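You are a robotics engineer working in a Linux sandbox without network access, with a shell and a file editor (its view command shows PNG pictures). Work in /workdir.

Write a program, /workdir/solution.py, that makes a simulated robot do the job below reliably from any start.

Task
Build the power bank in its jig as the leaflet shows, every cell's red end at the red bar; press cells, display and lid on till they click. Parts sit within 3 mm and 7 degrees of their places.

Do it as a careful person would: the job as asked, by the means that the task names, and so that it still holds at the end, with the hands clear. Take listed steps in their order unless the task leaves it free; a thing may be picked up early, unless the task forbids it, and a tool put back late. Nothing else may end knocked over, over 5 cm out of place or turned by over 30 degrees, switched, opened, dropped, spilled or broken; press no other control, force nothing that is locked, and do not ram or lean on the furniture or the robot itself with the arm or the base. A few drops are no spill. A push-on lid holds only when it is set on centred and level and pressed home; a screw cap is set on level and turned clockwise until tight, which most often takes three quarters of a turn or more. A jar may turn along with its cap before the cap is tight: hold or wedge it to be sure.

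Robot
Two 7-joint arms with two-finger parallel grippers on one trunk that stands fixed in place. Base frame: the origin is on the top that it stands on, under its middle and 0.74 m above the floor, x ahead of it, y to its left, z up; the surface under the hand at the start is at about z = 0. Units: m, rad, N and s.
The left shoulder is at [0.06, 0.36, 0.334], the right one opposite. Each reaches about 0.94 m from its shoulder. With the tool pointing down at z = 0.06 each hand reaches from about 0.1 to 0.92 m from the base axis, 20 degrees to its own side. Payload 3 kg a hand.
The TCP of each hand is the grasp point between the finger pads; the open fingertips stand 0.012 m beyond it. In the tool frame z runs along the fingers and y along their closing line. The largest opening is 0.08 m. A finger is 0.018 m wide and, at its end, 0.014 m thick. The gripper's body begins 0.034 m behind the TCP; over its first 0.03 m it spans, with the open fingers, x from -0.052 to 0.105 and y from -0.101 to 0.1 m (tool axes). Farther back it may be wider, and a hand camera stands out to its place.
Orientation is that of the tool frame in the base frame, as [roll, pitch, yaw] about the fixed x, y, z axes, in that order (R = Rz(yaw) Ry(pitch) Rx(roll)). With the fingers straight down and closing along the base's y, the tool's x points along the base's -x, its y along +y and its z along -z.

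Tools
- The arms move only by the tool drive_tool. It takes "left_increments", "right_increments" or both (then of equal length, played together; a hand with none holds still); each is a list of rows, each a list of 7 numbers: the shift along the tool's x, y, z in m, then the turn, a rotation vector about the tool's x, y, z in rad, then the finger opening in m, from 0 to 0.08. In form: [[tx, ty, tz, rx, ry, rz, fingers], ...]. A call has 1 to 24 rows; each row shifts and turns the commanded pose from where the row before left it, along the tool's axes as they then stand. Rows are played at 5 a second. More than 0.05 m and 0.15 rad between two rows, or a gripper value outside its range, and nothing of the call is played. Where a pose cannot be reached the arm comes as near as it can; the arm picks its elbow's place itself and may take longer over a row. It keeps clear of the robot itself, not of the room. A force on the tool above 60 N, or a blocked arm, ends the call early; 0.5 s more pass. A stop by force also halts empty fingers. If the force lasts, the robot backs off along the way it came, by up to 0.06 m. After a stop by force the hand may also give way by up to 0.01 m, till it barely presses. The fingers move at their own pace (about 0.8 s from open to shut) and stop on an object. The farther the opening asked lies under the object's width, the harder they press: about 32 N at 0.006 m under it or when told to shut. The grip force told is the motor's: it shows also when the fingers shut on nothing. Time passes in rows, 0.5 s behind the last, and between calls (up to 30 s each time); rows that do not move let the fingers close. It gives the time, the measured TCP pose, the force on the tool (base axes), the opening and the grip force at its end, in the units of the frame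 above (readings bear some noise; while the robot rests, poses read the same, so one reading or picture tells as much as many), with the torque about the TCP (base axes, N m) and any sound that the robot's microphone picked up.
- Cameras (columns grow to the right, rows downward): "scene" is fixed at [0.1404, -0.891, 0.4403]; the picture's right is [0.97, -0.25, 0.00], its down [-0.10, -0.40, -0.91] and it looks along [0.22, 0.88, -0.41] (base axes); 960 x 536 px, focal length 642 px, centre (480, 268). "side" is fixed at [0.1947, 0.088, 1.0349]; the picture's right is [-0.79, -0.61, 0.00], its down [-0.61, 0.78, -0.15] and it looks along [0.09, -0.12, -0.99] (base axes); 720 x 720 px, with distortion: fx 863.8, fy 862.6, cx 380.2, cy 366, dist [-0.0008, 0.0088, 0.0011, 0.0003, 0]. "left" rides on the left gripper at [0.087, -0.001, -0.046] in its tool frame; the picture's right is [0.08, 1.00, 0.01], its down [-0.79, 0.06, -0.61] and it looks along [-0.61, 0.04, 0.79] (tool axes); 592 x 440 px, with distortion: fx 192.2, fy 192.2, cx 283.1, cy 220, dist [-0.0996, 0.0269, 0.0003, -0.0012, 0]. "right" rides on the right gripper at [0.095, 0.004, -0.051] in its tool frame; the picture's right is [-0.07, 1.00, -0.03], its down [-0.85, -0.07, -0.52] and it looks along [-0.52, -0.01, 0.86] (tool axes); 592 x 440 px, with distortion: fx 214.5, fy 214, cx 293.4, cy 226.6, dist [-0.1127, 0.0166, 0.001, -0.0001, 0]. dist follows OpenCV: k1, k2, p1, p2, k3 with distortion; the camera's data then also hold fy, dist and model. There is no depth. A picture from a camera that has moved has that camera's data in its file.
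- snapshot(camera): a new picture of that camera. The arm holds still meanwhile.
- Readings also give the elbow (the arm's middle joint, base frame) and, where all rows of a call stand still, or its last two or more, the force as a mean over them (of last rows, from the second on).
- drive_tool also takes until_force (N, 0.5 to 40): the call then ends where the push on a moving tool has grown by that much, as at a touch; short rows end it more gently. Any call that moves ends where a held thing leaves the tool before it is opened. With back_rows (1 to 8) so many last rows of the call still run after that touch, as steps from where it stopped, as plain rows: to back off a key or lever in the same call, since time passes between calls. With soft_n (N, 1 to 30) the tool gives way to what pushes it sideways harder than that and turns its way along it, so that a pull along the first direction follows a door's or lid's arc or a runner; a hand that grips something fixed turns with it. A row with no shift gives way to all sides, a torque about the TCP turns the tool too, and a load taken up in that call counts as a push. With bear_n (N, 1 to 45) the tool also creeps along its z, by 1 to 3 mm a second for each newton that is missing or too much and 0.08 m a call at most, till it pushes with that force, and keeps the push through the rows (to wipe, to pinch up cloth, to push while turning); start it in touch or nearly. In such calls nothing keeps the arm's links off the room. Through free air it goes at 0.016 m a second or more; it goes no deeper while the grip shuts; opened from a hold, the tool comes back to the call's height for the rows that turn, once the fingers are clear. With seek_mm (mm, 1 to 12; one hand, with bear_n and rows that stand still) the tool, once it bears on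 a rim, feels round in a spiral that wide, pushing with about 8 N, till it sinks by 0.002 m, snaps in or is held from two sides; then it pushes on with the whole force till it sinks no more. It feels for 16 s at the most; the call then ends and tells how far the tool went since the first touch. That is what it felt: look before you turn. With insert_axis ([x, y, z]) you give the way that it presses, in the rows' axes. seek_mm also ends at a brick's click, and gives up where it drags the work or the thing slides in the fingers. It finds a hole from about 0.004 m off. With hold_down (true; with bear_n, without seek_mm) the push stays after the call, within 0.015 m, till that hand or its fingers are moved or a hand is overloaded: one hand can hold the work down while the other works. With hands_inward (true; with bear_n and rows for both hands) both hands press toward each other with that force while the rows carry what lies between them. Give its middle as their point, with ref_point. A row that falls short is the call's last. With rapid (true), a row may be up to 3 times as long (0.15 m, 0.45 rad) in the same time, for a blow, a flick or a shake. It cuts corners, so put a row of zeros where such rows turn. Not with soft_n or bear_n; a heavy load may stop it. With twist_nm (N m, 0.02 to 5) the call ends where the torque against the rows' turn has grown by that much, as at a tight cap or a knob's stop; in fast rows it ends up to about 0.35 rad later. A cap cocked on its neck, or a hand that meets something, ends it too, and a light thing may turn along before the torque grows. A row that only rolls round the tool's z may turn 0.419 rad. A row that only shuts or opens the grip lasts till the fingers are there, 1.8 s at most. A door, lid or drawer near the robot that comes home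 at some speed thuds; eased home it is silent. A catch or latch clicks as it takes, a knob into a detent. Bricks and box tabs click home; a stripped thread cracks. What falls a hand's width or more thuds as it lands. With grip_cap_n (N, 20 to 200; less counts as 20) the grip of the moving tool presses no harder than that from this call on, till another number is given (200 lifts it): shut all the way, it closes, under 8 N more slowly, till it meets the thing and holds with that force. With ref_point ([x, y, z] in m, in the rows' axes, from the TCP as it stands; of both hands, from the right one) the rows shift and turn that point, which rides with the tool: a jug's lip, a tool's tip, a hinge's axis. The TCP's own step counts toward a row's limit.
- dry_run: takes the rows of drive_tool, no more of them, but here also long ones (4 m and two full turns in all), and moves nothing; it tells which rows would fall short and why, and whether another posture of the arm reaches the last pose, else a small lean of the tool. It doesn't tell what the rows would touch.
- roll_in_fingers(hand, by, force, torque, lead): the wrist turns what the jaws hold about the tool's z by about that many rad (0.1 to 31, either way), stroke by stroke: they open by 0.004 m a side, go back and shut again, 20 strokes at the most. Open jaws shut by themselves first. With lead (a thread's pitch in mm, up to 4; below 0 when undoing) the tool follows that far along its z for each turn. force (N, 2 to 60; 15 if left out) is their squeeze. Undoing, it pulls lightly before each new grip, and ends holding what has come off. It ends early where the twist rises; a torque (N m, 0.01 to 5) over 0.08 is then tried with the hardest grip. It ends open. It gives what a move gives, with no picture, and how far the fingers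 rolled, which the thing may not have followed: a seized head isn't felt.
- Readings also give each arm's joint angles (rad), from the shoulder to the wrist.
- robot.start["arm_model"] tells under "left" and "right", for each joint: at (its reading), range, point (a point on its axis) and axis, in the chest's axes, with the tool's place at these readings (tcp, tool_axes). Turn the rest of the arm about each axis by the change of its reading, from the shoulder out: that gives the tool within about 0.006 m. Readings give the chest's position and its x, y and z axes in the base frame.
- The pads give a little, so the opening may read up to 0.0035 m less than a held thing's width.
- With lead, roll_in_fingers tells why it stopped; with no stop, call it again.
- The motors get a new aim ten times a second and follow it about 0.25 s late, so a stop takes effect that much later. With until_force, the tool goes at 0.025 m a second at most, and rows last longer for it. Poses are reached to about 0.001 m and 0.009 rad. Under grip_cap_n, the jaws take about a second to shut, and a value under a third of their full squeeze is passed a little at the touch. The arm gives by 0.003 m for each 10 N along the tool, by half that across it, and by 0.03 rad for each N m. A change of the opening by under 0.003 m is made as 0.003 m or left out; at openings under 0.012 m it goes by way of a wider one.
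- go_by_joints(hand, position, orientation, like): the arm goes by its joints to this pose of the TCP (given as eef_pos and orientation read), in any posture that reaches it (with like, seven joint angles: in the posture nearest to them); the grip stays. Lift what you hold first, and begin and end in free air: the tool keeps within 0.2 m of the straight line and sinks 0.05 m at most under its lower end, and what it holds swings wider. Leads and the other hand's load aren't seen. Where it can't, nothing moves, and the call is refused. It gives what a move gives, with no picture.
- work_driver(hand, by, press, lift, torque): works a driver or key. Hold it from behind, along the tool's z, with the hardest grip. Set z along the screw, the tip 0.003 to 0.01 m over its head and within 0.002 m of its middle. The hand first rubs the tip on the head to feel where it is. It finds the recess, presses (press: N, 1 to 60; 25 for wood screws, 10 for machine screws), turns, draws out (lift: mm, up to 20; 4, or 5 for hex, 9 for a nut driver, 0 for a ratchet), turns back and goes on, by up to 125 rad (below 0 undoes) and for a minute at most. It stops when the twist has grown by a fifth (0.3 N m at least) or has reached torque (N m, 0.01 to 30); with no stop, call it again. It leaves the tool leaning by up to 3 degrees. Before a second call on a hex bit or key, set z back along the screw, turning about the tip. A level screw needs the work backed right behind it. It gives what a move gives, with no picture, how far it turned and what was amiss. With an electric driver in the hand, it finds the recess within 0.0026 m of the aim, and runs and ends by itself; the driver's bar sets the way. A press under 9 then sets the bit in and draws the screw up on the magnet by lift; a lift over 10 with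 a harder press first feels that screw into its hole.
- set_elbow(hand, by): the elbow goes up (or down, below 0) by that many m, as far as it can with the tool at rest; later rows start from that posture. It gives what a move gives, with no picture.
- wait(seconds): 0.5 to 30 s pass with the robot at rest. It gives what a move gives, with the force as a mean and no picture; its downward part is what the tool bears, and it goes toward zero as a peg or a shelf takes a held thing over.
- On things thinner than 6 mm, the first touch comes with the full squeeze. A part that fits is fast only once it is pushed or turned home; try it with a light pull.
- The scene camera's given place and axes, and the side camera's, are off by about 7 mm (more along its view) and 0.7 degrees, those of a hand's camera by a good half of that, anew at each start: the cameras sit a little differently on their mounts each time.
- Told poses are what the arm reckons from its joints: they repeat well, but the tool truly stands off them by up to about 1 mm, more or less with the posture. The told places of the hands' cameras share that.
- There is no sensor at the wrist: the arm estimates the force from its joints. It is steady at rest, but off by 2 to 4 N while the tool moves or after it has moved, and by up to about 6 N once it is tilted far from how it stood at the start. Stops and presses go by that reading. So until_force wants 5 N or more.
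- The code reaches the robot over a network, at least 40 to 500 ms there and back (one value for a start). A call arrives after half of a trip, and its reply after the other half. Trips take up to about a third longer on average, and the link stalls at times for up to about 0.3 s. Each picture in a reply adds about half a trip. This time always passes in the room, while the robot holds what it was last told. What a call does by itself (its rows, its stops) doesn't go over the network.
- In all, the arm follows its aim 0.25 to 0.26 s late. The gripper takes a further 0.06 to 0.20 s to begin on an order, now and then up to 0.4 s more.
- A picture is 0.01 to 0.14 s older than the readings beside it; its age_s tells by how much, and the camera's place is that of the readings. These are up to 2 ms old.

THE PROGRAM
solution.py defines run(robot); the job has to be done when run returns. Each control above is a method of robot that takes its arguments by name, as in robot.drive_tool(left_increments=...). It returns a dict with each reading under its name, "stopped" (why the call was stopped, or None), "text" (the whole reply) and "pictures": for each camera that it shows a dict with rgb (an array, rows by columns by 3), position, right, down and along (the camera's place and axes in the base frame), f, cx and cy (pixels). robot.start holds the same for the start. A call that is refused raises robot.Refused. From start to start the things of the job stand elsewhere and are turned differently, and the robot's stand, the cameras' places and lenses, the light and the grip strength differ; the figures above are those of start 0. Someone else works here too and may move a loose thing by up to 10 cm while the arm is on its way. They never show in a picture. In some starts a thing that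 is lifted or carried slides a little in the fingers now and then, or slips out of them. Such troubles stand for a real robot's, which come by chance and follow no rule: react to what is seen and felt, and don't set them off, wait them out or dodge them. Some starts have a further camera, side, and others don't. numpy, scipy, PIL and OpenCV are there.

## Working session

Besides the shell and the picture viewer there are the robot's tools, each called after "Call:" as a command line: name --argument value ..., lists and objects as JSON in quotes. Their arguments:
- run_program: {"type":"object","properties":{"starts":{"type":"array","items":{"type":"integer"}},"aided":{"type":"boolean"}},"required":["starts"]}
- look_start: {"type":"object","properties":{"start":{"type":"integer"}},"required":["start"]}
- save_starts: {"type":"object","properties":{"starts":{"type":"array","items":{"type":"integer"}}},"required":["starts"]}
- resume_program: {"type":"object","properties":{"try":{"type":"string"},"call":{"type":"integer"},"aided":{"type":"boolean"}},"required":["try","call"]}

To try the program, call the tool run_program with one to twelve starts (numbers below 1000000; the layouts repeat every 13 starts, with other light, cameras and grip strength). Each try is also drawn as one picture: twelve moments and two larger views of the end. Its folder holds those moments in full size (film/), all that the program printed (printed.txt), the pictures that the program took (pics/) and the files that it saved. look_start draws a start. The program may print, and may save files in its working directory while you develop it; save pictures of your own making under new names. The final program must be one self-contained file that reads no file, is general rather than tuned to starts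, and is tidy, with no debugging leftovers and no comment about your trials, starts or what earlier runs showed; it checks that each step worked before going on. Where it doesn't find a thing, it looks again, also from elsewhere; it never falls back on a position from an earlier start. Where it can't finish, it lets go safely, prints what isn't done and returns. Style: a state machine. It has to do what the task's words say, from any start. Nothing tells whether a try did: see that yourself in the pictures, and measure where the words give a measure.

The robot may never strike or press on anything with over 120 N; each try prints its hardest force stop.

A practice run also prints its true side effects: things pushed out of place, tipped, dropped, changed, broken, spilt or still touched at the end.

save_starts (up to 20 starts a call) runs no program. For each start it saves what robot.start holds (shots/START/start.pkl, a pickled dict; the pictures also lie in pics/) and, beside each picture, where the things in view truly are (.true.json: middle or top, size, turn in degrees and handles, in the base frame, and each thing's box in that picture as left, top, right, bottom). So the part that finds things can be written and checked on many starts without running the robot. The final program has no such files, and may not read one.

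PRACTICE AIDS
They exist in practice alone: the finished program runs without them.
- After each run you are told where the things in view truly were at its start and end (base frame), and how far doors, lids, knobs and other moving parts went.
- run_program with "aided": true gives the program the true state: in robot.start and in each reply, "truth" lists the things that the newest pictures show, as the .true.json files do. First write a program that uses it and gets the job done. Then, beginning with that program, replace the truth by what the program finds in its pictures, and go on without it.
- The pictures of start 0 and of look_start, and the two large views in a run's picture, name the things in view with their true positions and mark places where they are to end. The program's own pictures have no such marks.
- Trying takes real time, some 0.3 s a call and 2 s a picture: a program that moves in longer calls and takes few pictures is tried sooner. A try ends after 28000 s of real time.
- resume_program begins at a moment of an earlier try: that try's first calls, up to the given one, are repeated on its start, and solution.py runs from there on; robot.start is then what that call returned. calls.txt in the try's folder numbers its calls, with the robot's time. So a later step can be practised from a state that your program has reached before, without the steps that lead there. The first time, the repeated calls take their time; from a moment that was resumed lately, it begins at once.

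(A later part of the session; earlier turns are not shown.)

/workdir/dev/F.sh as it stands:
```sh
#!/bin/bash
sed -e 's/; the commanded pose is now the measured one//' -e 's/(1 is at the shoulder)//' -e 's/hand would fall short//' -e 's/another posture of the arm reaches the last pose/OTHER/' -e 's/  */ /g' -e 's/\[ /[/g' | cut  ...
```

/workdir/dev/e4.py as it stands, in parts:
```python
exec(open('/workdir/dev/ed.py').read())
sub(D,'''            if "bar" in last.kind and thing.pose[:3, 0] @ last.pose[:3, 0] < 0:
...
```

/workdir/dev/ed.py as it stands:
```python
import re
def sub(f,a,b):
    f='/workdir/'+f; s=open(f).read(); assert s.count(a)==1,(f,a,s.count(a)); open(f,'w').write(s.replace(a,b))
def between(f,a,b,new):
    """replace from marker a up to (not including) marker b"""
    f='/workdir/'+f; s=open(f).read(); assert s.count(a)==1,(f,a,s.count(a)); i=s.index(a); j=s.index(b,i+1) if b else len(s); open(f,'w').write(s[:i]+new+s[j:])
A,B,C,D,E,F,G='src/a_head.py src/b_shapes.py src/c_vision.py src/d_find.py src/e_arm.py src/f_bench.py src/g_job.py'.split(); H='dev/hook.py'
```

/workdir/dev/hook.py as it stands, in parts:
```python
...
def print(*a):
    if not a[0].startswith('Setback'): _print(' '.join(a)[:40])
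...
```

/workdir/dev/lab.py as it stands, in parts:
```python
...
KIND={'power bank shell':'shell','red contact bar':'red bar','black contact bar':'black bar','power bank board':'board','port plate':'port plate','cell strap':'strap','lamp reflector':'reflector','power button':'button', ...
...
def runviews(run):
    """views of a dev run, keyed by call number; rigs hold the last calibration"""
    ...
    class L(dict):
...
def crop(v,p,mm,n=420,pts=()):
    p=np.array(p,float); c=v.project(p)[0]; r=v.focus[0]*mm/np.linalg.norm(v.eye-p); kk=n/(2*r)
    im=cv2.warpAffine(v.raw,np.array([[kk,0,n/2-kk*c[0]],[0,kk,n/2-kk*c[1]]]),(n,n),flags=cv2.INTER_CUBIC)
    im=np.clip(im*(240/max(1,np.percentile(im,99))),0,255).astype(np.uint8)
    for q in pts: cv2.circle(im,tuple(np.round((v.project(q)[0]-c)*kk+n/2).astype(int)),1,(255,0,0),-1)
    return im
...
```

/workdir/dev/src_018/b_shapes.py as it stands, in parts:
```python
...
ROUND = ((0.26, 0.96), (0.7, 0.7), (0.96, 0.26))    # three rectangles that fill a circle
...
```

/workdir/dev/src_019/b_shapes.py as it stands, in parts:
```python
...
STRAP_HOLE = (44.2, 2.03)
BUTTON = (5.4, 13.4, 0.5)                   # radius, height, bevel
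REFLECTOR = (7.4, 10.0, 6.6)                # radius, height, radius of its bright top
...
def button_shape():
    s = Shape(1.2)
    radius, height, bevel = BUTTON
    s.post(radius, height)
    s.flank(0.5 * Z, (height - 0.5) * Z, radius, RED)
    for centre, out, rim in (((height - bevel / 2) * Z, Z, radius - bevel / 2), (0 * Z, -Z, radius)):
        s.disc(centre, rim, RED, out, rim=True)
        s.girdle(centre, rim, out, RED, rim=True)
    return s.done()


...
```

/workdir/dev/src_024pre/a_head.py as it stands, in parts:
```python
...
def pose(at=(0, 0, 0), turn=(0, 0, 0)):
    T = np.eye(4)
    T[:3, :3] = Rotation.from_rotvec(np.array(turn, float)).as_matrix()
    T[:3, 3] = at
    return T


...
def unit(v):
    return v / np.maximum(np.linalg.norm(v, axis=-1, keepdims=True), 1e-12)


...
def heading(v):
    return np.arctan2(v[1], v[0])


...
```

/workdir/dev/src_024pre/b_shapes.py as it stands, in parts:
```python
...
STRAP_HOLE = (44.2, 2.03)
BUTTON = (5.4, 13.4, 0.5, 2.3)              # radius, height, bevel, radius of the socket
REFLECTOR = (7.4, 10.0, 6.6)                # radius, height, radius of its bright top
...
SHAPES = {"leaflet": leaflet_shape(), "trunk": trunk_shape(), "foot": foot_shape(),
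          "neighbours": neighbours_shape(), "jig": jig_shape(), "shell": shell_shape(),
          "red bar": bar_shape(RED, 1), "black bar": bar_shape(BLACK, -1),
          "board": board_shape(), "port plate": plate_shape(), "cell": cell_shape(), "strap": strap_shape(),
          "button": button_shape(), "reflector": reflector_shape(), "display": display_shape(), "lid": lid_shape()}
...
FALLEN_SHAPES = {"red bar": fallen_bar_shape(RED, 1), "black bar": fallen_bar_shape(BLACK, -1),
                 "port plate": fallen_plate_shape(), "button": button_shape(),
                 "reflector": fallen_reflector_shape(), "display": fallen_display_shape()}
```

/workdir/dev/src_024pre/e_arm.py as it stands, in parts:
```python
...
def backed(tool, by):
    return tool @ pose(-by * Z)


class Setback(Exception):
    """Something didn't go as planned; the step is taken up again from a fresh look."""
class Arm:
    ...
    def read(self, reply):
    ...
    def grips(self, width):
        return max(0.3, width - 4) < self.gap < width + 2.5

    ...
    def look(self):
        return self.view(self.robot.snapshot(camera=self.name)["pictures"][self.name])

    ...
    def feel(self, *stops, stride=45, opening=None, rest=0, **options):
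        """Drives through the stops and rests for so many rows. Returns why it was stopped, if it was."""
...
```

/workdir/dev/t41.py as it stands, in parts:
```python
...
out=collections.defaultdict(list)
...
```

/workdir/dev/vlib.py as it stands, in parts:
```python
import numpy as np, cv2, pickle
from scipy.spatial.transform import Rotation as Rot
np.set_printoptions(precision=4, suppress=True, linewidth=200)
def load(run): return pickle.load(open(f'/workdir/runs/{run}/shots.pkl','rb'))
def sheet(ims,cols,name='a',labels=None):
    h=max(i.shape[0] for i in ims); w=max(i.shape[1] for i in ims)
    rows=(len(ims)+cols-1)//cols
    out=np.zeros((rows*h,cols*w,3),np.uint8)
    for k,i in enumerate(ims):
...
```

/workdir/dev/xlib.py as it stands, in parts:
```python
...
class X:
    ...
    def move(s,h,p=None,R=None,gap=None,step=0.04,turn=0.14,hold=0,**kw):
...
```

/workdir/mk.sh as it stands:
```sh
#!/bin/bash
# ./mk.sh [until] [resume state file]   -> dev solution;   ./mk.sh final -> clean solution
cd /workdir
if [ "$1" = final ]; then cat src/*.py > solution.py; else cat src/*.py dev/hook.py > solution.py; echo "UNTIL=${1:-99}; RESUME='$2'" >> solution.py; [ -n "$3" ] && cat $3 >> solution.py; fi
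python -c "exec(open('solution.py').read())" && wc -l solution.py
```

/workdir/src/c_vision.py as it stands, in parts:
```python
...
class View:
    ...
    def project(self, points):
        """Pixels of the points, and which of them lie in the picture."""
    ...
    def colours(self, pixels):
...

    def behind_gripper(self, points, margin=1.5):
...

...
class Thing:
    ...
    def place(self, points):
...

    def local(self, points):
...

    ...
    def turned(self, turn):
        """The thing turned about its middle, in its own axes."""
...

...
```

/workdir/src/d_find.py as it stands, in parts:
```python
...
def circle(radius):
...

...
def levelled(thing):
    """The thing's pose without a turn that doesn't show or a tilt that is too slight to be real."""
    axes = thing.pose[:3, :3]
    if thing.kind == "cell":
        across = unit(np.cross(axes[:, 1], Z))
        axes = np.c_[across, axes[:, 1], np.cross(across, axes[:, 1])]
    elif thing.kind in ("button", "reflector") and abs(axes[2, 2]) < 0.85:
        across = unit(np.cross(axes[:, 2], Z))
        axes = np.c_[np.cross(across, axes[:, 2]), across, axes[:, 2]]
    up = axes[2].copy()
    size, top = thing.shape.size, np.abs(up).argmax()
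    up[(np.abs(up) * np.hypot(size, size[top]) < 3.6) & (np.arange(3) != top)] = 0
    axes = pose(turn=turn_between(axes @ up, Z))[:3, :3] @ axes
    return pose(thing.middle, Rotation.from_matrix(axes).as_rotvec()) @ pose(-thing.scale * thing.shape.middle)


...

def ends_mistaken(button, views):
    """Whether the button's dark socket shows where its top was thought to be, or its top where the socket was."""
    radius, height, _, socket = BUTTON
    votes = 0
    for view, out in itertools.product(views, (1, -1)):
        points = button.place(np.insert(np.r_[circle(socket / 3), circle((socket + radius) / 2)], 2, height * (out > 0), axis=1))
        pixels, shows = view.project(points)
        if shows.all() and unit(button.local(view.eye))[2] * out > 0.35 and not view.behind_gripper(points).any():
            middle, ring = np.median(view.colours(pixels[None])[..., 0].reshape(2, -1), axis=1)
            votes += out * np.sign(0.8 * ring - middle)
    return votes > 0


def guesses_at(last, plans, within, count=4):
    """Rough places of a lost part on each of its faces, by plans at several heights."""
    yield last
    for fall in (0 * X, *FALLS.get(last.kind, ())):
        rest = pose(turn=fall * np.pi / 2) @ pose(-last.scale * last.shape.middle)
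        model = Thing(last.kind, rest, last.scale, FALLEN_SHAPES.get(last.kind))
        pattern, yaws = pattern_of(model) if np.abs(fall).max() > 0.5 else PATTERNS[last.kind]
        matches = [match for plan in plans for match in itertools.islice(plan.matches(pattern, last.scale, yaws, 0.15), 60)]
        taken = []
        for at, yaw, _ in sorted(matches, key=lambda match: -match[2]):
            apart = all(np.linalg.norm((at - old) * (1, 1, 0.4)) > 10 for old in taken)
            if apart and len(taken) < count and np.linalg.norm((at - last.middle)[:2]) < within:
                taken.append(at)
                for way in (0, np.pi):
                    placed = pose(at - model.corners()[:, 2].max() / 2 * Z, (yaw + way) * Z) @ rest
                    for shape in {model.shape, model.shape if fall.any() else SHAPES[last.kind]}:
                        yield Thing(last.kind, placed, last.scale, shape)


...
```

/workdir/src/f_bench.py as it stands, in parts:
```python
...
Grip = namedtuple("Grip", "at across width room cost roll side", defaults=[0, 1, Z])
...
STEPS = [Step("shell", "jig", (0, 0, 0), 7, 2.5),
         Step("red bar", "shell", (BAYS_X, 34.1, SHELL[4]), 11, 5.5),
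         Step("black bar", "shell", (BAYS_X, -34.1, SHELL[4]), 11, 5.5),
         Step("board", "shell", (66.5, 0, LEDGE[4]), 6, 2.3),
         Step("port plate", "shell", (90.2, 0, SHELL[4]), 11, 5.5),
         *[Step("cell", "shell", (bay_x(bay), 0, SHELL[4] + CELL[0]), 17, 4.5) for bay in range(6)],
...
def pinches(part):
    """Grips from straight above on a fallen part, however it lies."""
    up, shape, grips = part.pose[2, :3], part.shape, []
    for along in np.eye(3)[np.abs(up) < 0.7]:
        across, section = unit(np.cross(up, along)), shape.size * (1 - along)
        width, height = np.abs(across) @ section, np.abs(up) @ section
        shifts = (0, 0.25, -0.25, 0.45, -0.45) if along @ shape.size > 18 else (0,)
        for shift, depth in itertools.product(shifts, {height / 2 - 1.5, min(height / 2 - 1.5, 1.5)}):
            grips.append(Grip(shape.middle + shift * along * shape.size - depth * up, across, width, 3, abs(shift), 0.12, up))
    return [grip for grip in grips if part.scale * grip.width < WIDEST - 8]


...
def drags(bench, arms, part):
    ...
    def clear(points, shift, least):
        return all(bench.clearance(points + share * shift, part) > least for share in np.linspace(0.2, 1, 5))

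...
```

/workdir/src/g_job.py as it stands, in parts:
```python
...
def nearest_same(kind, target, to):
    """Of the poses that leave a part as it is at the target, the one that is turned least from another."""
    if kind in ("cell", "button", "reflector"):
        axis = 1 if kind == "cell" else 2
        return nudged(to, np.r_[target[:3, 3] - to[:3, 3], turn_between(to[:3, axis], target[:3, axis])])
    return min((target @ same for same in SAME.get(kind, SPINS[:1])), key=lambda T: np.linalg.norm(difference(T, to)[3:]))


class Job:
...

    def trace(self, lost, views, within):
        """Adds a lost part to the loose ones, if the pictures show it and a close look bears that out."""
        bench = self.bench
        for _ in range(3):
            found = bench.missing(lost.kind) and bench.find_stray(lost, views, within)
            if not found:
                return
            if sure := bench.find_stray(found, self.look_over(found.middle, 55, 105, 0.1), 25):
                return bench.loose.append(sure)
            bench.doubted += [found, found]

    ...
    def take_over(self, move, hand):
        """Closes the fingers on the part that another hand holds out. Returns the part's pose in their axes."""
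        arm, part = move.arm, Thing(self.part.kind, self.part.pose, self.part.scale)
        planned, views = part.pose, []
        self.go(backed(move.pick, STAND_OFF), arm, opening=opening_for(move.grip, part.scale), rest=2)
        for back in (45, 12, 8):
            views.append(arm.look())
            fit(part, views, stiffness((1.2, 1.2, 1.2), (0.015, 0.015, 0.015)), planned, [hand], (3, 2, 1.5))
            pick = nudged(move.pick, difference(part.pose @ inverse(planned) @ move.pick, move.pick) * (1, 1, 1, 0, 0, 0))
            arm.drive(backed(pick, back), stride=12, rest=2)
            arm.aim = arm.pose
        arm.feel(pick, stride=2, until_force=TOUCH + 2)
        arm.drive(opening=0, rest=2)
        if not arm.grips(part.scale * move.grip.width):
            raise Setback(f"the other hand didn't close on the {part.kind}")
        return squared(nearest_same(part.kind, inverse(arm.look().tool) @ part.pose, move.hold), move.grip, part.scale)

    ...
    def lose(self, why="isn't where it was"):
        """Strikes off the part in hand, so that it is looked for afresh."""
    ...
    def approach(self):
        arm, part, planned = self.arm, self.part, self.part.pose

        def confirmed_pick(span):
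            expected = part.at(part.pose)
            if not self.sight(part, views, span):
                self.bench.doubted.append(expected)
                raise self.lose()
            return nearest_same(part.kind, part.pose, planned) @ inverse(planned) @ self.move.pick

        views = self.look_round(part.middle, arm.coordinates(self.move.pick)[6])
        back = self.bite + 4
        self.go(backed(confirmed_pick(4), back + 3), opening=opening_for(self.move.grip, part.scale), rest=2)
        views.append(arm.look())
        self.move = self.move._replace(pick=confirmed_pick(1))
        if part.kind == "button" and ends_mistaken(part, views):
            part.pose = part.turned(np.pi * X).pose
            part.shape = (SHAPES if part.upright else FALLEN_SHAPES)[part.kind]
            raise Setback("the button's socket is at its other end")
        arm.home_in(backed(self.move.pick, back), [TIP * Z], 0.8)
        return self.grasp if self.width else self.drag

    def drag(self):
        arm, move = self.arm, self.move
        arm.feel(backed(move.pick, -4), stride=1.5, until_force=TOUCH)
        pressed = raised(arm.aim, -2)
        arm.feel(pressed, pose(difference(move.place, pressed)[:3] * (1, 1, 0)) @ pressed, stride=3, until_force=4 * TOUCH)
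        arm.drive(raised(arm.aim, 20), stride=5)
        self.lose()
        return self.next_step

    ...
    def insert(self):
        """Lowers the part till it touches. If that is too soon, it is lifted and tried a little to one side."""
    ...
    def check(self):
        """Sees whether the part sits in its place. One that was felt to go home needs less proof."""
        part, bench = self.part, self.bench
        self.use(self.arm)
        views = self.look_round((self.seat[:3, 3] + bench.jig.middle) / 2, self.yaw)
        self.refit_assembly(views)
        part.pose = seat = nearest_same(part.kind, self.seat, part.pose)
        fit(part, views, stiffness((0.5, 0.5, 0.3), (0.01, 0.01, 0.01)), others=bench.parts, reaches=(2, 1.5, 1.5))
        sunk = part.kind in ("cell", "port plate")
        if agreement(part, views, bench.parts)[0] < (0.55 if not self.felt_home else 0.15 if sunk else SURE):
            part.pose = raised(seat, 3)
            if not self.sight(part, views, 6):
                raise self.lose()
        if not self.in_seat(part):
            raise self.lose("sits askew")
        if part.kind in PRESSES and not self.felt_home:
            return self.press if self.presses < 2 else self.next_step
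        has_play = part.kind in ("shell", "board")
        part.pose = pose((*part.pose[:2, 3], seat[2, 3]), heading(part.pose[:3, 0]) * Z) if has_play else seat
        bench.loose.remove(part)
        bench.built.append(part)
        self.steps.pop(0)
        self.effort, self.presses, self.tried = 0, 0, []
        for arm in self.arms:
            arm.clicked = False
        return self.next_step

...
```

View /workdir/v/a.png

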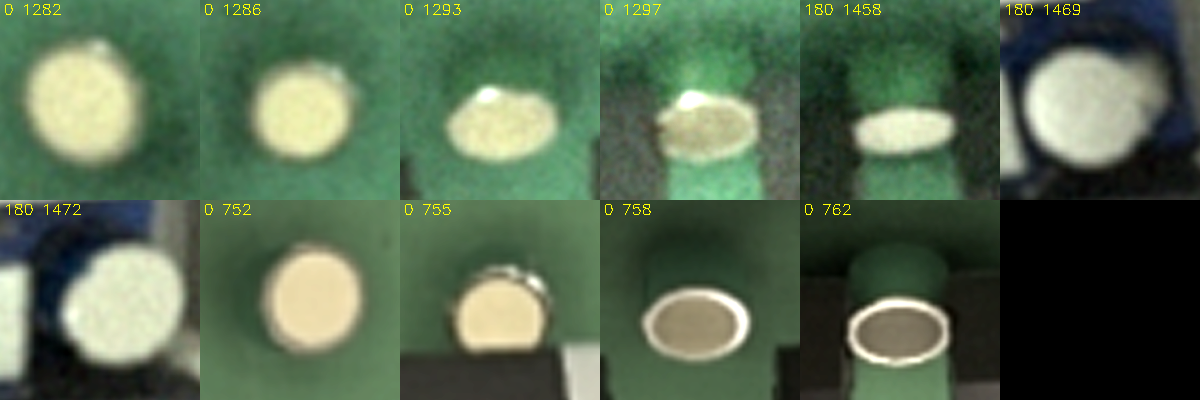

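```bash
cd /workdir/dev; grep -n "def colours" -A8 ../src/c_vision.py; grep -n "^def tints" -A28 ../src/c_vision.py; cat > t72.py <<'E'
exec(open('lab.py').read())
def tint(v,c,sc):
    P=c+np.c_[circle(3),np.full(12,5*sc)]; px,ok=v.project(P)
    if not ok.all() or v.behind_gripper(P).any(): return None
    rgb=np.median(v.colours(px[None])[0],axis=0); b=rgb*v.rig.balance
    return round(float(b[2]/b[:2].min()),2),int(rgb.max())
for run in sorted(os.path.basename(d) for d in glob.glob('../runs/02[235]*')+glob.glob('../runs/018*')):
  V,_=runviews(run); out=[]
  for n,s in V.S.items():
    if s['kind']=='reflector' and s['state']=='approach':
        nxt=[t for m,t in V.S.items() if m>n and t['state']!='approach'][:1]
        if nxt and nxt[0]['state']=='grasp' and nxt[0]['kind']=='reflector':
            t=Thing(*nxt[0]['part'])
            if t.upright: out.append((n,tint(V[n],t.middle,t.scale)))
  print(run[4:],' '.join(f'{x[0]}/{x[1]}' if x else '-' for n,x in out))
E
timeout 550 python t72.py | paste - -
```

```text
99:    def colours(self, pixels):
100-        seen = cv2.remap(self.rgb, pixels.astype(np.float32), None, cv2.INTER_CUBIC, borderMode=cv2.BORDER_REPLICATE)
101-        return seen * self.rig.balance
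102-
103-    def behind_gripper(self, points, margin=1.5):
104-        to_tool = inverse(self.tool)
105-        boxes = np.r_[finger_boxes(self.gap), PALM_BOX] + margin * np.array([[-1], [1]])
106-        return crossed(carry(to_tool, points), carry(to_tool, self.eye), boxes)
107-
172:def tints(rgb, rig):
173-    """How white, black, red, blue, green and yellow the colours are."""
174-    r, g, b = np.moveaxis(rgb, -1, 0)
175-    darkest, lightest = np.minimum(np.minimum(r, g), b), np.maximum(np.maximum(r, g), b)
176-    return np.stack([darkest, -lightest, r - 1.25 * g, 1.5 * (b - g), rgb @ rig.green, r - b])
177-
178-
179-@functools.lru_cache(48)
180-def tinted(view, colour, blur):
181-    image = tints(view.rgb * view.rig.balance, view.rig)[colour].astype(np.int16)
182-    return cv2.GaussianBlur(image, (0, 0), blur) if blur else image
183-
184-
185-def edges_in_view(thing, view, others):
186-    """The thing's edge points that nothing hides, their colours, their pixels and the way out across each."""
187-    point, tangent, out, colour = thing.shape.seen_from(thing.local(view.eye))
188-    placed = thing.place(point)
189-    pixel, shows = view.project(placed)
190-    across = unit(view.project(thing.place(point + 0.1 * tangent))[0] - pixel)[:, ::-1] * (1, -1)
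191-    across *= np.where(dot(across, view.project(thing.place(point + 0.1 * out))[0] - pixel) < 0, -1, 1)[:, None]
192-    if shows.any():
193-        shows &= ~view.behind_gripper(placed) & ~thing.hides(placed, view.eye, -0.35)
194-        for other in thing.besides(others):
195-            if np.linalg.norm(other.middle - thing.middle) < other.radius + thing.radius + 60:
196-                shows &= ~other.hides(placed, view.eye, 0.3)
197-    return point[shows], colour[shows], pixel[shows], across[shows]
198-
199-
200-class Edges:
start26 	start27 
start28 0.78/131 0.78/135 0.79/114	start29 0.82/205 0.82/166 0.82/157
start30 	start31 0.91/180 0.92/198 0.91/120
start32 0.78/149 0.81/183 0.8/98	start33 
start34 	start35 0.87/188 0.87/188 0.87/118
start37 	start38 
start65 0.88/221 0.92/243 0.86/115	start66 0.89/174 0.89/181 0.86/113 0.87/154 0.88/160 0.86/100
start68 0.88/184 0.9/202 0.87/138	start69 0.89/185 - 0.89/150
start71 0.87/160 0.91/216 0.92/95	start72 0.84/176 - 0.86/126
start73 0.86/153 0.87/165 0.85/108	start74 0.93/173 0.92/140 0.92/138 0.92/155 0.96/217 0.94/115
start75 0.93/190 0.91/150 0.91/115	start76 0.89/166 0.89/179 0.89/127
start77 0.89/168 0.89/190 0.9/154	start78 0.99/209 1.23/299 0.97/104 1.07/135 1.11/207 1.1/137
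start79 0.83/207 0.84/201 0.81/129 0.82/159 0.83/199 0.81/105 0.83/192 0.82/188 0.83/127	start80 0.75/128 0.77/157 0.77/113
start81 0.96/143 0.93/142 0.95/130 1.11/119 1.05/54 1.07/126	start82 0.83/149 0.84/142 0.84/117 1.07/136 1.07/148 1.07/130
start83 0.87/199 0.87/188 0.87/169	start84 0.81/176 0.83/200 0.85/114
start86 0.93/202 0.94/201 0.94/160	start87 0.85/171 0.84/142 0.86/139 0.86/211 0.85/178 0.85/163
start97 0.85/203 0.84/176 0.83/96	start110 0.87/182 0.9/239 0.87/107
start85 0.88/203 0.88/197 0.88/135	start88 0.8/221 0.81/227 0.78/145
start89 0.97/222 1.01/222 0.95/185	start90 0.78/200 0.77/171 0.77/136
start91 0.86/173 - 0.85/126	start92 0.95/185 0.94/179 0.98/116
start93 0.83/174 0.84/178 0.83/109 0.84/177 0.85/195 0.83/130	start94 0.98/205 0.98/196 0.96/164
start96 0.85/208 0.83/177 0.84/152	
```

```bash
cd /workdir/dev; sed -i 's/b=rgb\*v.rig.balance/b=rgb/; s/b\[2\]\/b\[:2\].min()/b[2]\/b[0]/' t72.py; timeout 550 python t72.py | awk 'NF>1' | sed 's/\/[0-9]*//g' | paste - - - -
```

```text
start28 0.82 0.82 0.85	start29 0.84 0.84 0.85	start31 0.84 0.84 0.83	start32 0.8 0.83 0.83
start35 0.85 0.87 0.86	start65 0.83 0.88 0.81	start66 0.83 0.84 0.81 0.81 0.82 0.81	start68 0.83 0.84 0.82
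start69 0.81 - 0.8	start71 0.8 0.83 0.85	start72 0.83 - 0.86	start73 0.82 0.83 0.82
start74 0.84 0.82 0.83 0.83 0.87 0.86	start75 0.87 0.87 0.86	start76 0.86 0.86 0.85	start77 0.86 0.86 0.86
start78 0.87 1.07 0.86 0.97 1.0 1.0	start79 0.84 0.85 0.83 0.83 0.84 0.82 0.84 0.83 0.84	start80 0.84 0.85 0.87	start81 0.81 0.79 0.8 0.97 0.91 0.93
start82 0.8 0.82 0.82 0.94 0.96 0.93	start83 0.81 0.81 0.81	start84 0.81 0.84 0.86	start86 0.86 0.86 0.87
start87 0.8 0.81 0.82 0.82 0.81 0.81	start97 0.83 0.82 0.82	start110 0.82 0.84 0.83	start85 0.81 0.81 0.81
start88 0.79 0.8 0.76	start89 0.83 0.89 0.8	start90 0.82 0.81 0.8	start91 0.84 - 0.82
start92 0.8 0.79 0.83	start93 0.81 0.82 0.82 0.82 0.83 0.83	start94 0.82 0.82 0.82	start96 0.84 0.83 0.84
```

```bash
cd /workdir/dev; grep -l "stray reflector.*tilt 90 .*\] 90" ../runs/0*/log.txt; cat > t73.py <<'E'
exec(open('lab.py').read())
ims=[];L=[]
for run in sys.argv[1:]:
  V,_=runviews(run); out={1:[],-1:[]}
  for n,s in V.S.items():
    if s['kind']=='reflector' and s['state'] in('approach','search','hand_over'):
        later=[t for m,t in V.S.items() if m>=n and t['state']!='search' and t['kind']=='reflector'][:1]
        if not later: continue
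        t=Thing(*later[0]['part']); v=V[n]
        if abs(t.pose[2,2])<.8:
            for o in (1,-1):
                P=t.place(np.insert(circle(2.5),2,10*(o>0),axis=1)); px,ok=v.project(P)
                if ok.all() and unit(t.local(v.eye))[2]*o>.35 and not v.behind_gripper(P).any():
                    c=np.median(v.colours(px[None])[0],axis=0); out[o].append(f'{n}:{c[2]/c[0]:.2f}/{c[1]/c[0]:.2f}')
                    if len(out[o])<4: ims.append(crop(v,t.middle,14,170)); L.append(f'{o} {c[2]/c[0]:.2f}')
  print(run,out)
sheet(ims[:35],7,labels=L[:35])
E
python t73.py $(grep -l "stray reflector.*tilt 90 .*\] 90" ../runs/0*/log.txt | cut -d/ -f3) | cut -c1-700
```

```text
../runs/020_start56/log.txt
../runs/025_start89/log.txt
../runs/027_start89/log.txt
020_start56 {1: [], -1: []}
025_start89 {1: ['846:0.85/0.97', '849:0.83/0.98', '852:0.83/0.97', '855:0.83/0.97', '868:0.87/0.98', '871:0.82/0.98', '874:0.83/0.97', '877:0.80/0.97', '881:0.83/0.98', '884:0.82/0.98', '902:0.84/0.97', '905:0.81/0.97', '908:0.84/0.97', '914:0.86/1.00', '917:0.82/0.97', '920:0.82/0.97', '924:0.82/0.97'], -1: []}
027_start89 {1: ['966:0.98/0.99', '972:0.98/1.02', '983:0.98/1.01', '995:0.97/0.98', '1009:1.04/1.03', '1021:1.10/1.00', '1028:0.94/0.99', '1034:1.00/0.96', '1045:0.98/1.00'], -1: ['969:0.90/0.98', '977:0.90/0.98', '989:0.90/0.99', '1003:0.88/0.99', '1015:0.88/0.98', '1031:0.90/0.98', '1039:0.90/0.99']}
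```

View /workdir/v/a.png

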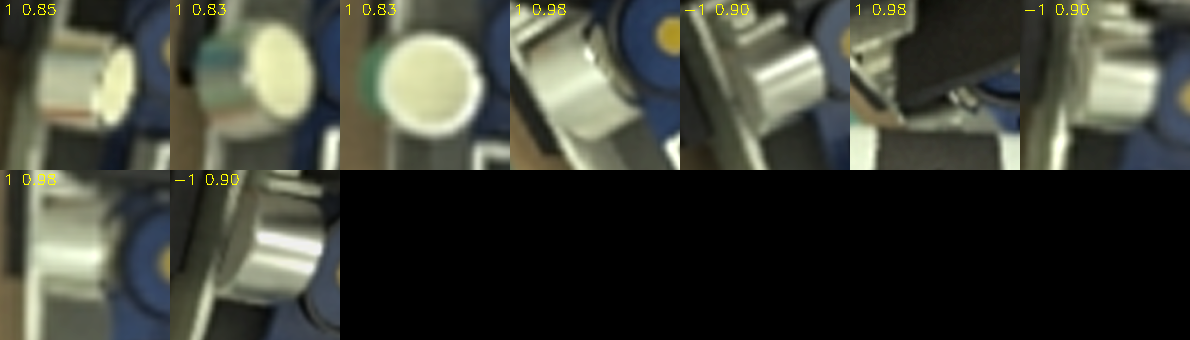

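```bash
cd /workdir && cat > dev/e5.py <<'E'
exec(open('/workdir/dev/ed.py').read())
between(D,"def ends_mistaken(button, views):","def guesses_at(",'''def ends_mistaken(part, views):
    """Whether a round part is the other way up than thought. The button has a dark socket, the reflector a cream lens."""
    votes = 0
    for view, out in itertools.product(views, (1, -1)):
        points = part.place(np.insert(np.r_[circle(0.8), circle(3.9)], 2, part.shape.high[2] * (out > 0), axis=1))
        pixels, shows = view.project(points)
        if shows.all() and unit(part.local(view.eye))[2] * out > 0.35 and not view.behind_gripper(points).any():
            (middle, _, _), (red, _, blue) = np.median(view.colours(pixels[None]).reshape(2, -1, 3), axis=1)
            if part.kind == "button":
                votes += out * np.sign(0.8 * red - middle)
            else:
                votes += out * (-3 if 0.7 * red < blue < 0.895 * red else 1)
    return votes > 0


''')
sub(B,"BUTTON = (5.4, 13.4, 0.5, 2.3)              # radius, height, bevel, radius of the socket","BUTTON = (5.4, 13.4, 0.5)                   # radius, height, bevel")
sub(G,'''        if part.kind == "button" and ends_mistaken(part, views):
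            part.pose = part.turned(np.pi * X).pose
            part.shape = (SHAPES if part.upright else FALLEN_SHAPES)[part.kind]
            raise Setback("the button's socket is at its other end")
''','''        self.mind_ends(views)
''')
sub(G,'''    def trace(self, lost''','''    def mind_ends(self, views):
        part = self.part
        if part.kind in ROUND and ends_mistaken(part, views):
            part.pose = part.turned(np.pi * X).pose
            part.shape = (SHAPES if part.upright else FALLEN_SHAPES)[part.kind]
            raise Setback(f"the {part.kind} is the other way up")

    def trace(self, lost''')
sub(G,'''            raise self.lose("sits askew")
''','''            raise self.lose("sits askew")
        if self.effort > 2:
            self.mind_ends(views)
''')
sub(G,'if kind in ("cell", "button", "reflector"):','if kind in ("cell", *ROUND):')
sub(D,'thing.kind in ("button", "reflector") and','thing.kind in ROUND and')
open('/workdir/'+B,'a').write('ROUND = ("button", "reflector")\n')
sub(F,'''        for shift, depth in itertools.product(shifts, {height / 2 - 1.5, min(height / 2 - 1.5, 1.5)}):
            grips.append(Grip(shape.middle + shift * along * shape.size - depth * up, across, width, 3, abs(shift), 0.12, up))
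''','''        least = height / 2 + 1.5 if part.kind in ROUND and along[2] else 2.5
        for shift, depth in itertools.product(shifts, {min(depth, height - 1.5) for depth in (least, height / 2 + 1.5, height)}):
            at = shape.middle + shift * along * shape.size + (height / 2 - depth) * up
            grips.append(Grip(at, across, width, 3, abs(shift) + 1 - depth / height, 0.12, up))
''')
E
python dev/e5.py; grep -n "BUTTON" src/*.py | grep -v "BUTTON\[" ; tail -4 src/b_shapes.py
```

```text
src/b_shapes.py:38:BUTTON = (5.4, 13.4, 0.5)                   # radius, height, bevel
src/b_shapes.py:303:    radius, height, bevel, _ = BUTTON
FALLEN_SHAPES = {"red bar": fallen_bar_shape(RED, 1), "black bar": fallen_bar_shape(BLACK, -1),
                 "port plate": fallen_plate_shape(), "button": button_shape(),
                 "reflector": fallen_reflector_shape(), "display": fallen_display_shape()}
ROUND = ("button", "reflector")
```

```bash
cd /workdir && cat > dev/e6.py <<'E'
exec(open('/workdir/dev/ed.py').read())
sub(B,"radius, height, bevel, _ = BUTTON","radius, height, bevel = BUTTON")
sub(G,'''part.scale), rest=2)
        views.append(arm.look())
        self.move = self.move._replace(pick''','''part.scale), rest=2)
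        if not self.width:
            return self.drag
        views.append(arm.look())
        self.move = self.move._replace(pick''')
sub(G,"        return self.grasp if self.width else self.drag\n","        return self.grasp\n")
sub(G,'''        arm, move = self.arm, self.move
        arm.feel(backed(move.pick, -4), stride=1.5''','''        arm, move = self.arm, self.move
        arm.feel(backed(arm.aim, -10), stride=1.5''')
sub(F,"np.linspace(0.2, 1, 5))","np.linspace(0.1, 1, 10))")
E
python dev/e6.py; cd dev; cat > t74.py <<'E'
exec(open('lab.py').read())
for run in sorted(os.path.basename(d) for d in glob.glob('../runs/02[0235]*')+glob.glob('../runs/018*')):
  V,_=runviews(run); out=[]; S=list(V.S.values())
  for i,s in enumerate(S[:-1]):
    if s['kind'] in ROUND and s['state']=='check' and S[i+1]['state']!='check':
        t=[Thing(*t) for t in S[i+1]['things'] if t[0]==s['kind']]
        if t and S[i+1]['step']>s['step']: out.append(s['kind'][0]+'C'+str(int(ends_mistaken(t[0],[V[S[i-1]['n']],V[s['n']]]))))
    if s['kind'] in ROUND and s['state']=='approach' and S[i+1]['state']=='grasp':
        out.append(s['kind'][0]+'A'+str(int(ends_mistaken(Thing(*S[i+1]['part']),[V[x['n']] for x in S[i-2:i+1]]))))
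  if any(o[2]=='1' for o in out): print(run,*out)
  else: print(len(out),end=' ')
E
timeout 570 python t74.py
```

```text
0 0 4 4 0 4 1 0 0 4 0 0 0 0 0 0 020_start56 bA0 rA0 bA0 bA1 bA1 bA1 bA1
0 4 020_start59 rA0 bA0 bA1
0 5 0 0 4 5 4 4 022_start71 rA0 rC0 bA0 bA1 bA1 bA1
4 5 5 4 4 4 023_start78 rA0 rA1 rC1 bA0 bC0
5 023_start80 rA0 rC1 bA0 bC0
023_start81 rA0 rA1 rC1 bA0 bC0
023_start82 rA0 rA1 rC1 bA0
4 4 5 5 5 5 4 4 6 4 4 4 7 4 4 
```

```bash
cd /workdir/dev; cat > t75.py <<'E'
exec(open('lab.py').read())
for run in sorted(os.path.basename(d) for d in glob.glob('../runs/02[235]*')):
  V,_=runviews(run); S=list(V.S.values())
  for i,s in enumerate(S[:-1]):
    if s['kind']=='reflector' and s['state']=='check' and S[i+1]['state']!='check' and S[i+1]['step']>s['step']:
        t=[Thing(*t) for t in S[i+1]['things'] if t[0]==s['kind']][0]; o=[]
        for v in (V[S[i-1]['n']],V[s['n']]):
            P=t.place(np.insert(circle(3.9),2,10,axis=1)); c=np.median(v.colours(v.project(P)[0][None])[0],axis=0); o.append(f'{c[2]/c[0]:.2f}/{(c/v.rig.balance).max():.0f}'+'h'*int(v.behind_gripper(P).any()))
        print(run[9:],*o,end=' | ')
E
timeout 570 python t75.py
```

```text
65 0.83/157 0.83/181 | 66 0.84/192 0.81/165 | 68 0.83/174 0.84/174 | 69 0.82/230 0.82/210 | 71 0.83/204 0.83/242 | 72 0.84/155 0.84/216 | 73 0.82/169 0.84/228 | 74 0.85/178 0.86/236 | 75 0.88/157 0.86/163 | 76 0.86/190 0.85/208 | 77 0.93/211 0.86/146 | 78 0.98/109 0.99/146 | 79 0.84/126 0.83/124 | 80 0.99/196 0.98/133 | 81 0.96/130 0.93/132 | 82 1.02/221 0.94/119 | 83 0.84/208 0.81/198 | 84 0.82/179 0.84/229 | 86 0.86/136 0.88/157 | 87 0.83/182 0.83/235 | 97 0.84/235 0.85/252 | 110 0.84/196 0.84/222 | 85 0.80/185 0.82/186 | 88 0.80/181 0.79/160 | 90 0.81/118 0.84/146 | 91 0.84/153 0.84/153 | 92 0.78/113h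 1.05/140h | 93 0.82/190 0.83/211 | 94 0.84/173 0.85/181 | 96 0.84/150 0.92/207 | 
```

```bash
cd /workdir/dev; cat > t71.py <<'E'
exec(open('lab.py').read())
V,_=runviews('023_start80'); ims=[];L=[]
for n,s in V.S.items():
    if s['kind']=='reflector' and s['state']=='check':
        x=[x for x in s['truth'] if x['name']=='lamp reflector']; print(n,x and (x[0]['tilt'],x[0]['centre'])); ims.append(crop(V[n],Thing(*s['part']).middle,20,250)); L.append(n)
sheet(ims,4,labels=L)
E
python t71.py
```

```text
1002 (180, [0.339, -0.037, 0.019])
1005 (180, [0.339, -0.037, 0.019])
```

View /workdir/v/a.png

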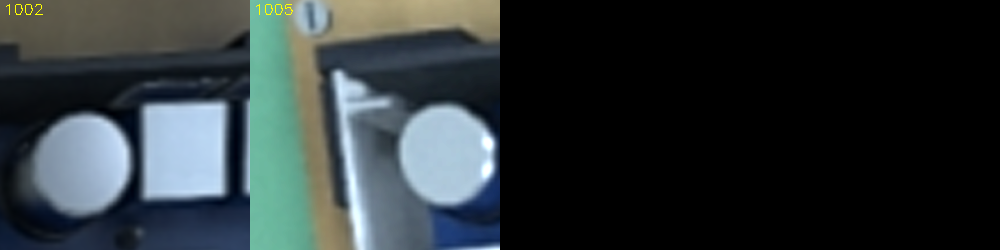

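```bash
cd /workdir; sed -i 's/        if self.effort > 2:/        if self.effort > 1:/' src/g_job.py; cd dev; cat > audit.py <<'E'
# python audit.py 'glob' : true tilt / yaw of built parts in aided runs
exec(open('lab.py').read())
for d in sorted(glob.glob('../runs/'+sys.argv[1])):
    S=[]
    with open(d+'/views.pkl','rb') as f:
        while True:
            try: s=pickle.load(f); s.pop('pic'); S.append(s)
            except Exception: break
    bad={}
    for s in S:
        if not s['truth'] or not s['things']: continue
        done=[st.kind for st in STEPS[:s['step']]]; jig=Thing(*s['things'][0]); yaw=np.degrees(heading(jig.pose[:3,0]))
        for x in s['truth']:
            k=KIND.get(x['name']); loc=jig.local(1000*np.array(x['centre'])) if k else None
            if k in done and k!='cell' and abs(loc[0])<95 and abs(loc[1])<40:
                dy=0 if k in ROUND else abs((x['yaw']-yaw+90)%180-90) if k in('strap','display') else abs((x['yaw']-yaw+180)%360-180)
                bad.pop(k,0)
                if x['tilt']>3 or dy>3: bad[k]=(x['tilt'],round(dy))
    if bad: print(d[8:],bad)
E
python audit.py '02[0-5]*'; python audit.py '01[89]*'
```

```text
020_start56 {'black bar': (96, 172)}
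020_start58 {'black bar': (8, 0), 'red bar': (89, 83)}
020_start59 {'reflector': (19, 0)}
018_start33 {'shell': (4, 1), 'red bar': (4, 0), 'black bar': (4, 1), 'board': (4, 1), 'port plate': (7, 1)}
018_start37 {'red bar': (6, 0)}
019_start39 {'reflector': (90, 0), 'button': (87, 0)}
019_start40 {'display': (37, 24)}
019_start41 {'strap': (8, 72)}
019_start43 {'red bar': (6, 0), 'strap': (0, 25), 'display': (9, 36)}
019_start44 {'shell': (0, 45)}
019_start45 {'red bar': (4, 1), 'black bar': (4, 1)}
019_start47 {'strap': (1, 13)}
019_start48 {'black bar': (91, 9)}
019_start50 {'black bar': (79, 38), 'strap': (10, 48)}
019_start51 {'port plate': (4, 0)}Traceback (most recent call last):
  File "/workdir/dev/audit.py", line 5, in <module>
    with open(d+'/views.pkl','rb') as f:
         ~~~~^^^^^^^^^^^^^^^^^^^^^
FileNotFoundError: [Errno 2] No such file or directory: '../runs/021_start4/views.pkl'
```

```bash
cd /workdir/dev; python audit.py '02[235]*'; cd ..; ./mk.sh 14 /workdir/runs/025_start89/state962.pkl; echo "PATIENCE=16" >> solution.py
```

```text
023_start78 {'reflector': (180, 0)}
023_start80 {'reflector': (180, 0)}
023_start81 {'reflector': (180, 0)}
023_start82 {'reflector': (180, 0)}
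025_start89 {'reflector': (90, 0)}
2528 solution.py
```

Call:
resume_program --try "025_start89" --call 962 --aided true

```text
start 89: the program ran to its end; ended at 2152 s after 331 calls; force stops 0; side effects: none; picture: runs/028_start89/film.png
truly, at the start (base frame, m): power bank shell middle [0.397, 0.016, 0.005], turned -94.0 degrees; red contact bar middle [0.463, 0.221, 0.006], turned -88.0 degrees; black contact bar middle [0.424, 0.22, 0.006], turned -88.0 degrees; power bank board middle [0.371, -0.157, 0.01], turned -88.0 degrees; port plate middle [0.244, -0.174, 0.008], turned 2.0 degrees; cell strap middle [0.302, -0.204, 0.006], turned -88.0 degrees; lamp reflector middle [0.163, 0.02, -0.001], turned 74.0 degrees; power button middle [0.323, -0.316, 0.001], turned -66.0 degrees; round cell middle [0.449, 0.36, 0.003], turned -162.0 degrees; round cell middle [0.355, 0.219, 0.007], turned -88.0 degrees; round cell middle [0.356, 0.168, 0.007], turned -88.0 degrees; round cell middle [0.29, 0.291, 0.007], turned 5.0 degrees; round cell middle [0.112, 0.11, 0.003], turned -16.0 degrees; round cell middle [0.258, 0.165, 0.007], turned -88.0 degrees; charge display middle [0.362, -0.353, -0.001], turned -120.0 degrees; power bank lid middle [0.453, -0.199, 0.019], turned -88.0 degrees
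truly, at the end (base frame, m): power bank shell middle [0.293, 0.006, 0.013], turned -88.0 degrees; red contact bar middle [0.362, 0.044, -0.005], turned -90.0 degrees; black contact bar middle [0.259, 0.029, 0.012], turned -88.0 degrees; power bank board middle [0.294, -0.06, 0.016], turned -91.0 degrees; port plate middle [0.295, -0.082, 0.014], turned -88.0 degrees; cell strap middle [0.292, 0.03, 0.023], turned -89.0 degrees; power button middle [0.323, -0.316, 0.001], turned -66.0 degrees; round cell middle [0.292, 0.041, 0.013], turned -88.0 degrees; round cell middle [0.291, 0.063, 0.013], turned -89.0 degrees; round cell middle [0.29, 0.085, 0.013], turned -89.0 degrees; round cell middle [0.293, -0.003, 0.013], turned -88.0 degrees; round cell middle [0.294, -0.024, 0.013], turned -88.0 degrees; round cell middle [0.292, 0.019, 0.013], turned -89.0 degrees; charge display middle [0.302, -0.049, 0.017], turned -90.0 degrees; power bank lid middle [0.377, -0.379, 0.008], turned -169.0 degrees; thumb screw middle [0.321, 0.449, 0.007], turned -77.0 degrees
Not done: reflector, button, lid
```

```bash
cd /workdir && cat runs/028_start89/log.txt | grep -v " dry \|home\|== step\|-> next" | dev/F.sh 160 | head -56
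```

```text
 make_room -> approach
 sight [968, 971] [0.11 -0.13 -0.27 -3.22 -0. 0. ] [0.56 0.42] foot 11.01
 sight [968, 971, 974] [-0.18 0.08 -0.08 0.5 0. -0. ] [0.56 0.38 0.63] foot 10.84
 !! approach [974] the reflector is the other way up
 make_room -> approach
 sight [982, 985] [0.13 0.88 -0.5 7.43 0. 0. ] [0.46 0.52] foot 10.97
 sight [982, 985, 988] [0.08 -0.02 0.15 0.53 -0. 0. ] [0.44 0.51 0.81] foot 11.05
 approach right grip 10 at 4 cost 13.5 drop 0.0 [339. -69. 27.] [-0. 0. 1.64] [-0. 0. 2.9]
 [990] feel [0.71 0.18 0.56] z 27.14 F [-0.9 0.6 3. ] gap 44.40
 [993] stopped in row 4 (right hand): the held thing left the tool
 !! grasp [993] the right arm was stopped: stopped in row 4 (right hand): the held thing left the tool
 stray reflector [1000] within 190: [326.61 -71.9 10.92] tilt 90 share 0.53 TRUE [325. -71. 11.] 90 7s
 stray reflector [1012] within 25: [325.55 -70.22 10.74] tilt 90 share 0.59 TRUE [325. -71. 11.] 90 10s
 make_room -> approach
 sight [1027, 1030] [0.01 -0.17 -0.2 -4.04 0. -0. ] [0.49 0.35] foot 10.74
 sight [1027, 1030, 1033] [-0.01 0.07 -0.09 1.19 -0. 0. ] [0.49 0.38 0.69] foot 10.73
 approach left grip 10 at 4 cost 14.5 drop 0.0 [354. -72. 26.] [-0. -0. -1.63] [0. 0. -1.58]
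 [1036] feel [0.41 0.12 0.9 ] z 27.18 F [-1. 0.7 1.4] gap 72.00
 !! grasp [1038] the fingers didn't close on the reflector
 stray reflector [1048] within 190: [325.95 -70.03 10.45] tilt 90 share 0.58 TRUE [325. -71. 11.] 90 8s
 stray reflector [1060] within 25: [325.74 -70.02 11.25] tilt 90 share 0.64 TRUE [325. -71. 11.] 90 9s
 make_room -> approach
 sight [1073, 1076] [-0.42 0.14 -0.01 1.33 -0. -0. ] [0.41 0.51] foot 10.82
 sight [1073, 1076, 1079] [-0.09 -0.1 0.1 -0.59 0. 0. ] [0.39 0.54 0.89] foot 10.72
 !! approach [1079] the reflector is the other way up
 make_room -> approach
 sight [1085, 1088] [0.28 0.31 0.03 4.29 -0. -0. ] [0.37 0.58] foot 11.00
 sight [1085, 1088, 1091] [0.11 -0.12 0.03 -0.86 0. -0. ] [0.37 0.55 0.82] foot 11.11
 approach right grip 10 at 4 cost 15.4 drop 0.0 [354. -68. 27.] [0. -0. 1.63] [-0. 0. 1.57]
 [1093] feel [-0.49 -0.37 0.4 ] z 27.05 F [-1.2 0.5 0.9] gap 72.00
 !! grasp [1095] the fingers didn't close on the reflector
 stray reflector [1102] within 190: [281.88 101.9 9.95] tilt 48 share 0.60 TRUE [325. -71. 11.] 90 7s
 stray reflector [1116] within 25: None None TRUE [325. -71. 11.] 90 7s
 stray reflector [1102] within 190: None None TRUE [325. -71. 11.] 90 7s
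 search -> search_widely
 !! make_room [1171] the reflector lies where no hand gets at it
 stray reflector [1176] within 190: [177.1 412.13 16.2 ] tilt 43 share 0.56 TRUE [325. -71. 11.] 90 5s
 stray reflector [1188] within 25: None None TRUE [325. -71. 11.] 90 0s
 stray reflector [1176] within 190: [59.69 275.17 8.37] tilt 131 share 0.53 TRUE [325. -71. 11.] 90 4s
 stray reflector [1200] within 25: None None TRUE [325. -71. 11.] 90 0s
 stray reflector [1176] within 190: [58.35 272.25 3.83] tilt 22 share 0.51 TRUE [325. -71. 11.] 90 4s
 stray reflector [1212] within 25: None None TRUE [325. -71. 11.] 90 0s
 search -> search_widely
 stray reflector [1226] within inf: None None TRUE 10s
 search_widely -> make_room
 make_room -> approach
 sight [1273, 1276] [0.04 -0.11 -0.19 -0. -0. 0.02] [0.83 0.88] foot 10.77
 sight [1273, 1276, 1279] [-0.2 -0.03 -0.03 0. -0. -0.01] [0.75 0.89 0.83] foot 10.74
 approach right grip 14 at 0 cost 17.1 drop 0.0 [439. -198. 34.] [-0.5 -0.01 1.6 ] [-0.1 0.49 0.2 ]
 [1281] feel [0.04 -0.35 0.05] z 33.94 F [-2.6 2.2 -0.5] gap 52.90
 grasp gap-width -0.14 hold [12.58 -0. -26.27 0. 28.71 -180. ]
 [1287] TRUTH off [-1.29 -0.93 3.25] tilt 5
 bring hold change [-0.26 -0.32 -0. -0. -0. -0.52]
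 [1289] feel [-0.49 -0.16 8.01] z 28.23 F [-1.3 0.3 -1.6] gap 13.30
 give_up -> finish
 finish -> None
```

```bash
cd /workdir; rm -rf dev/src_024pre; cp -r src dev/src_029; ./mk.sh
```

```text
2528 solution.py
```

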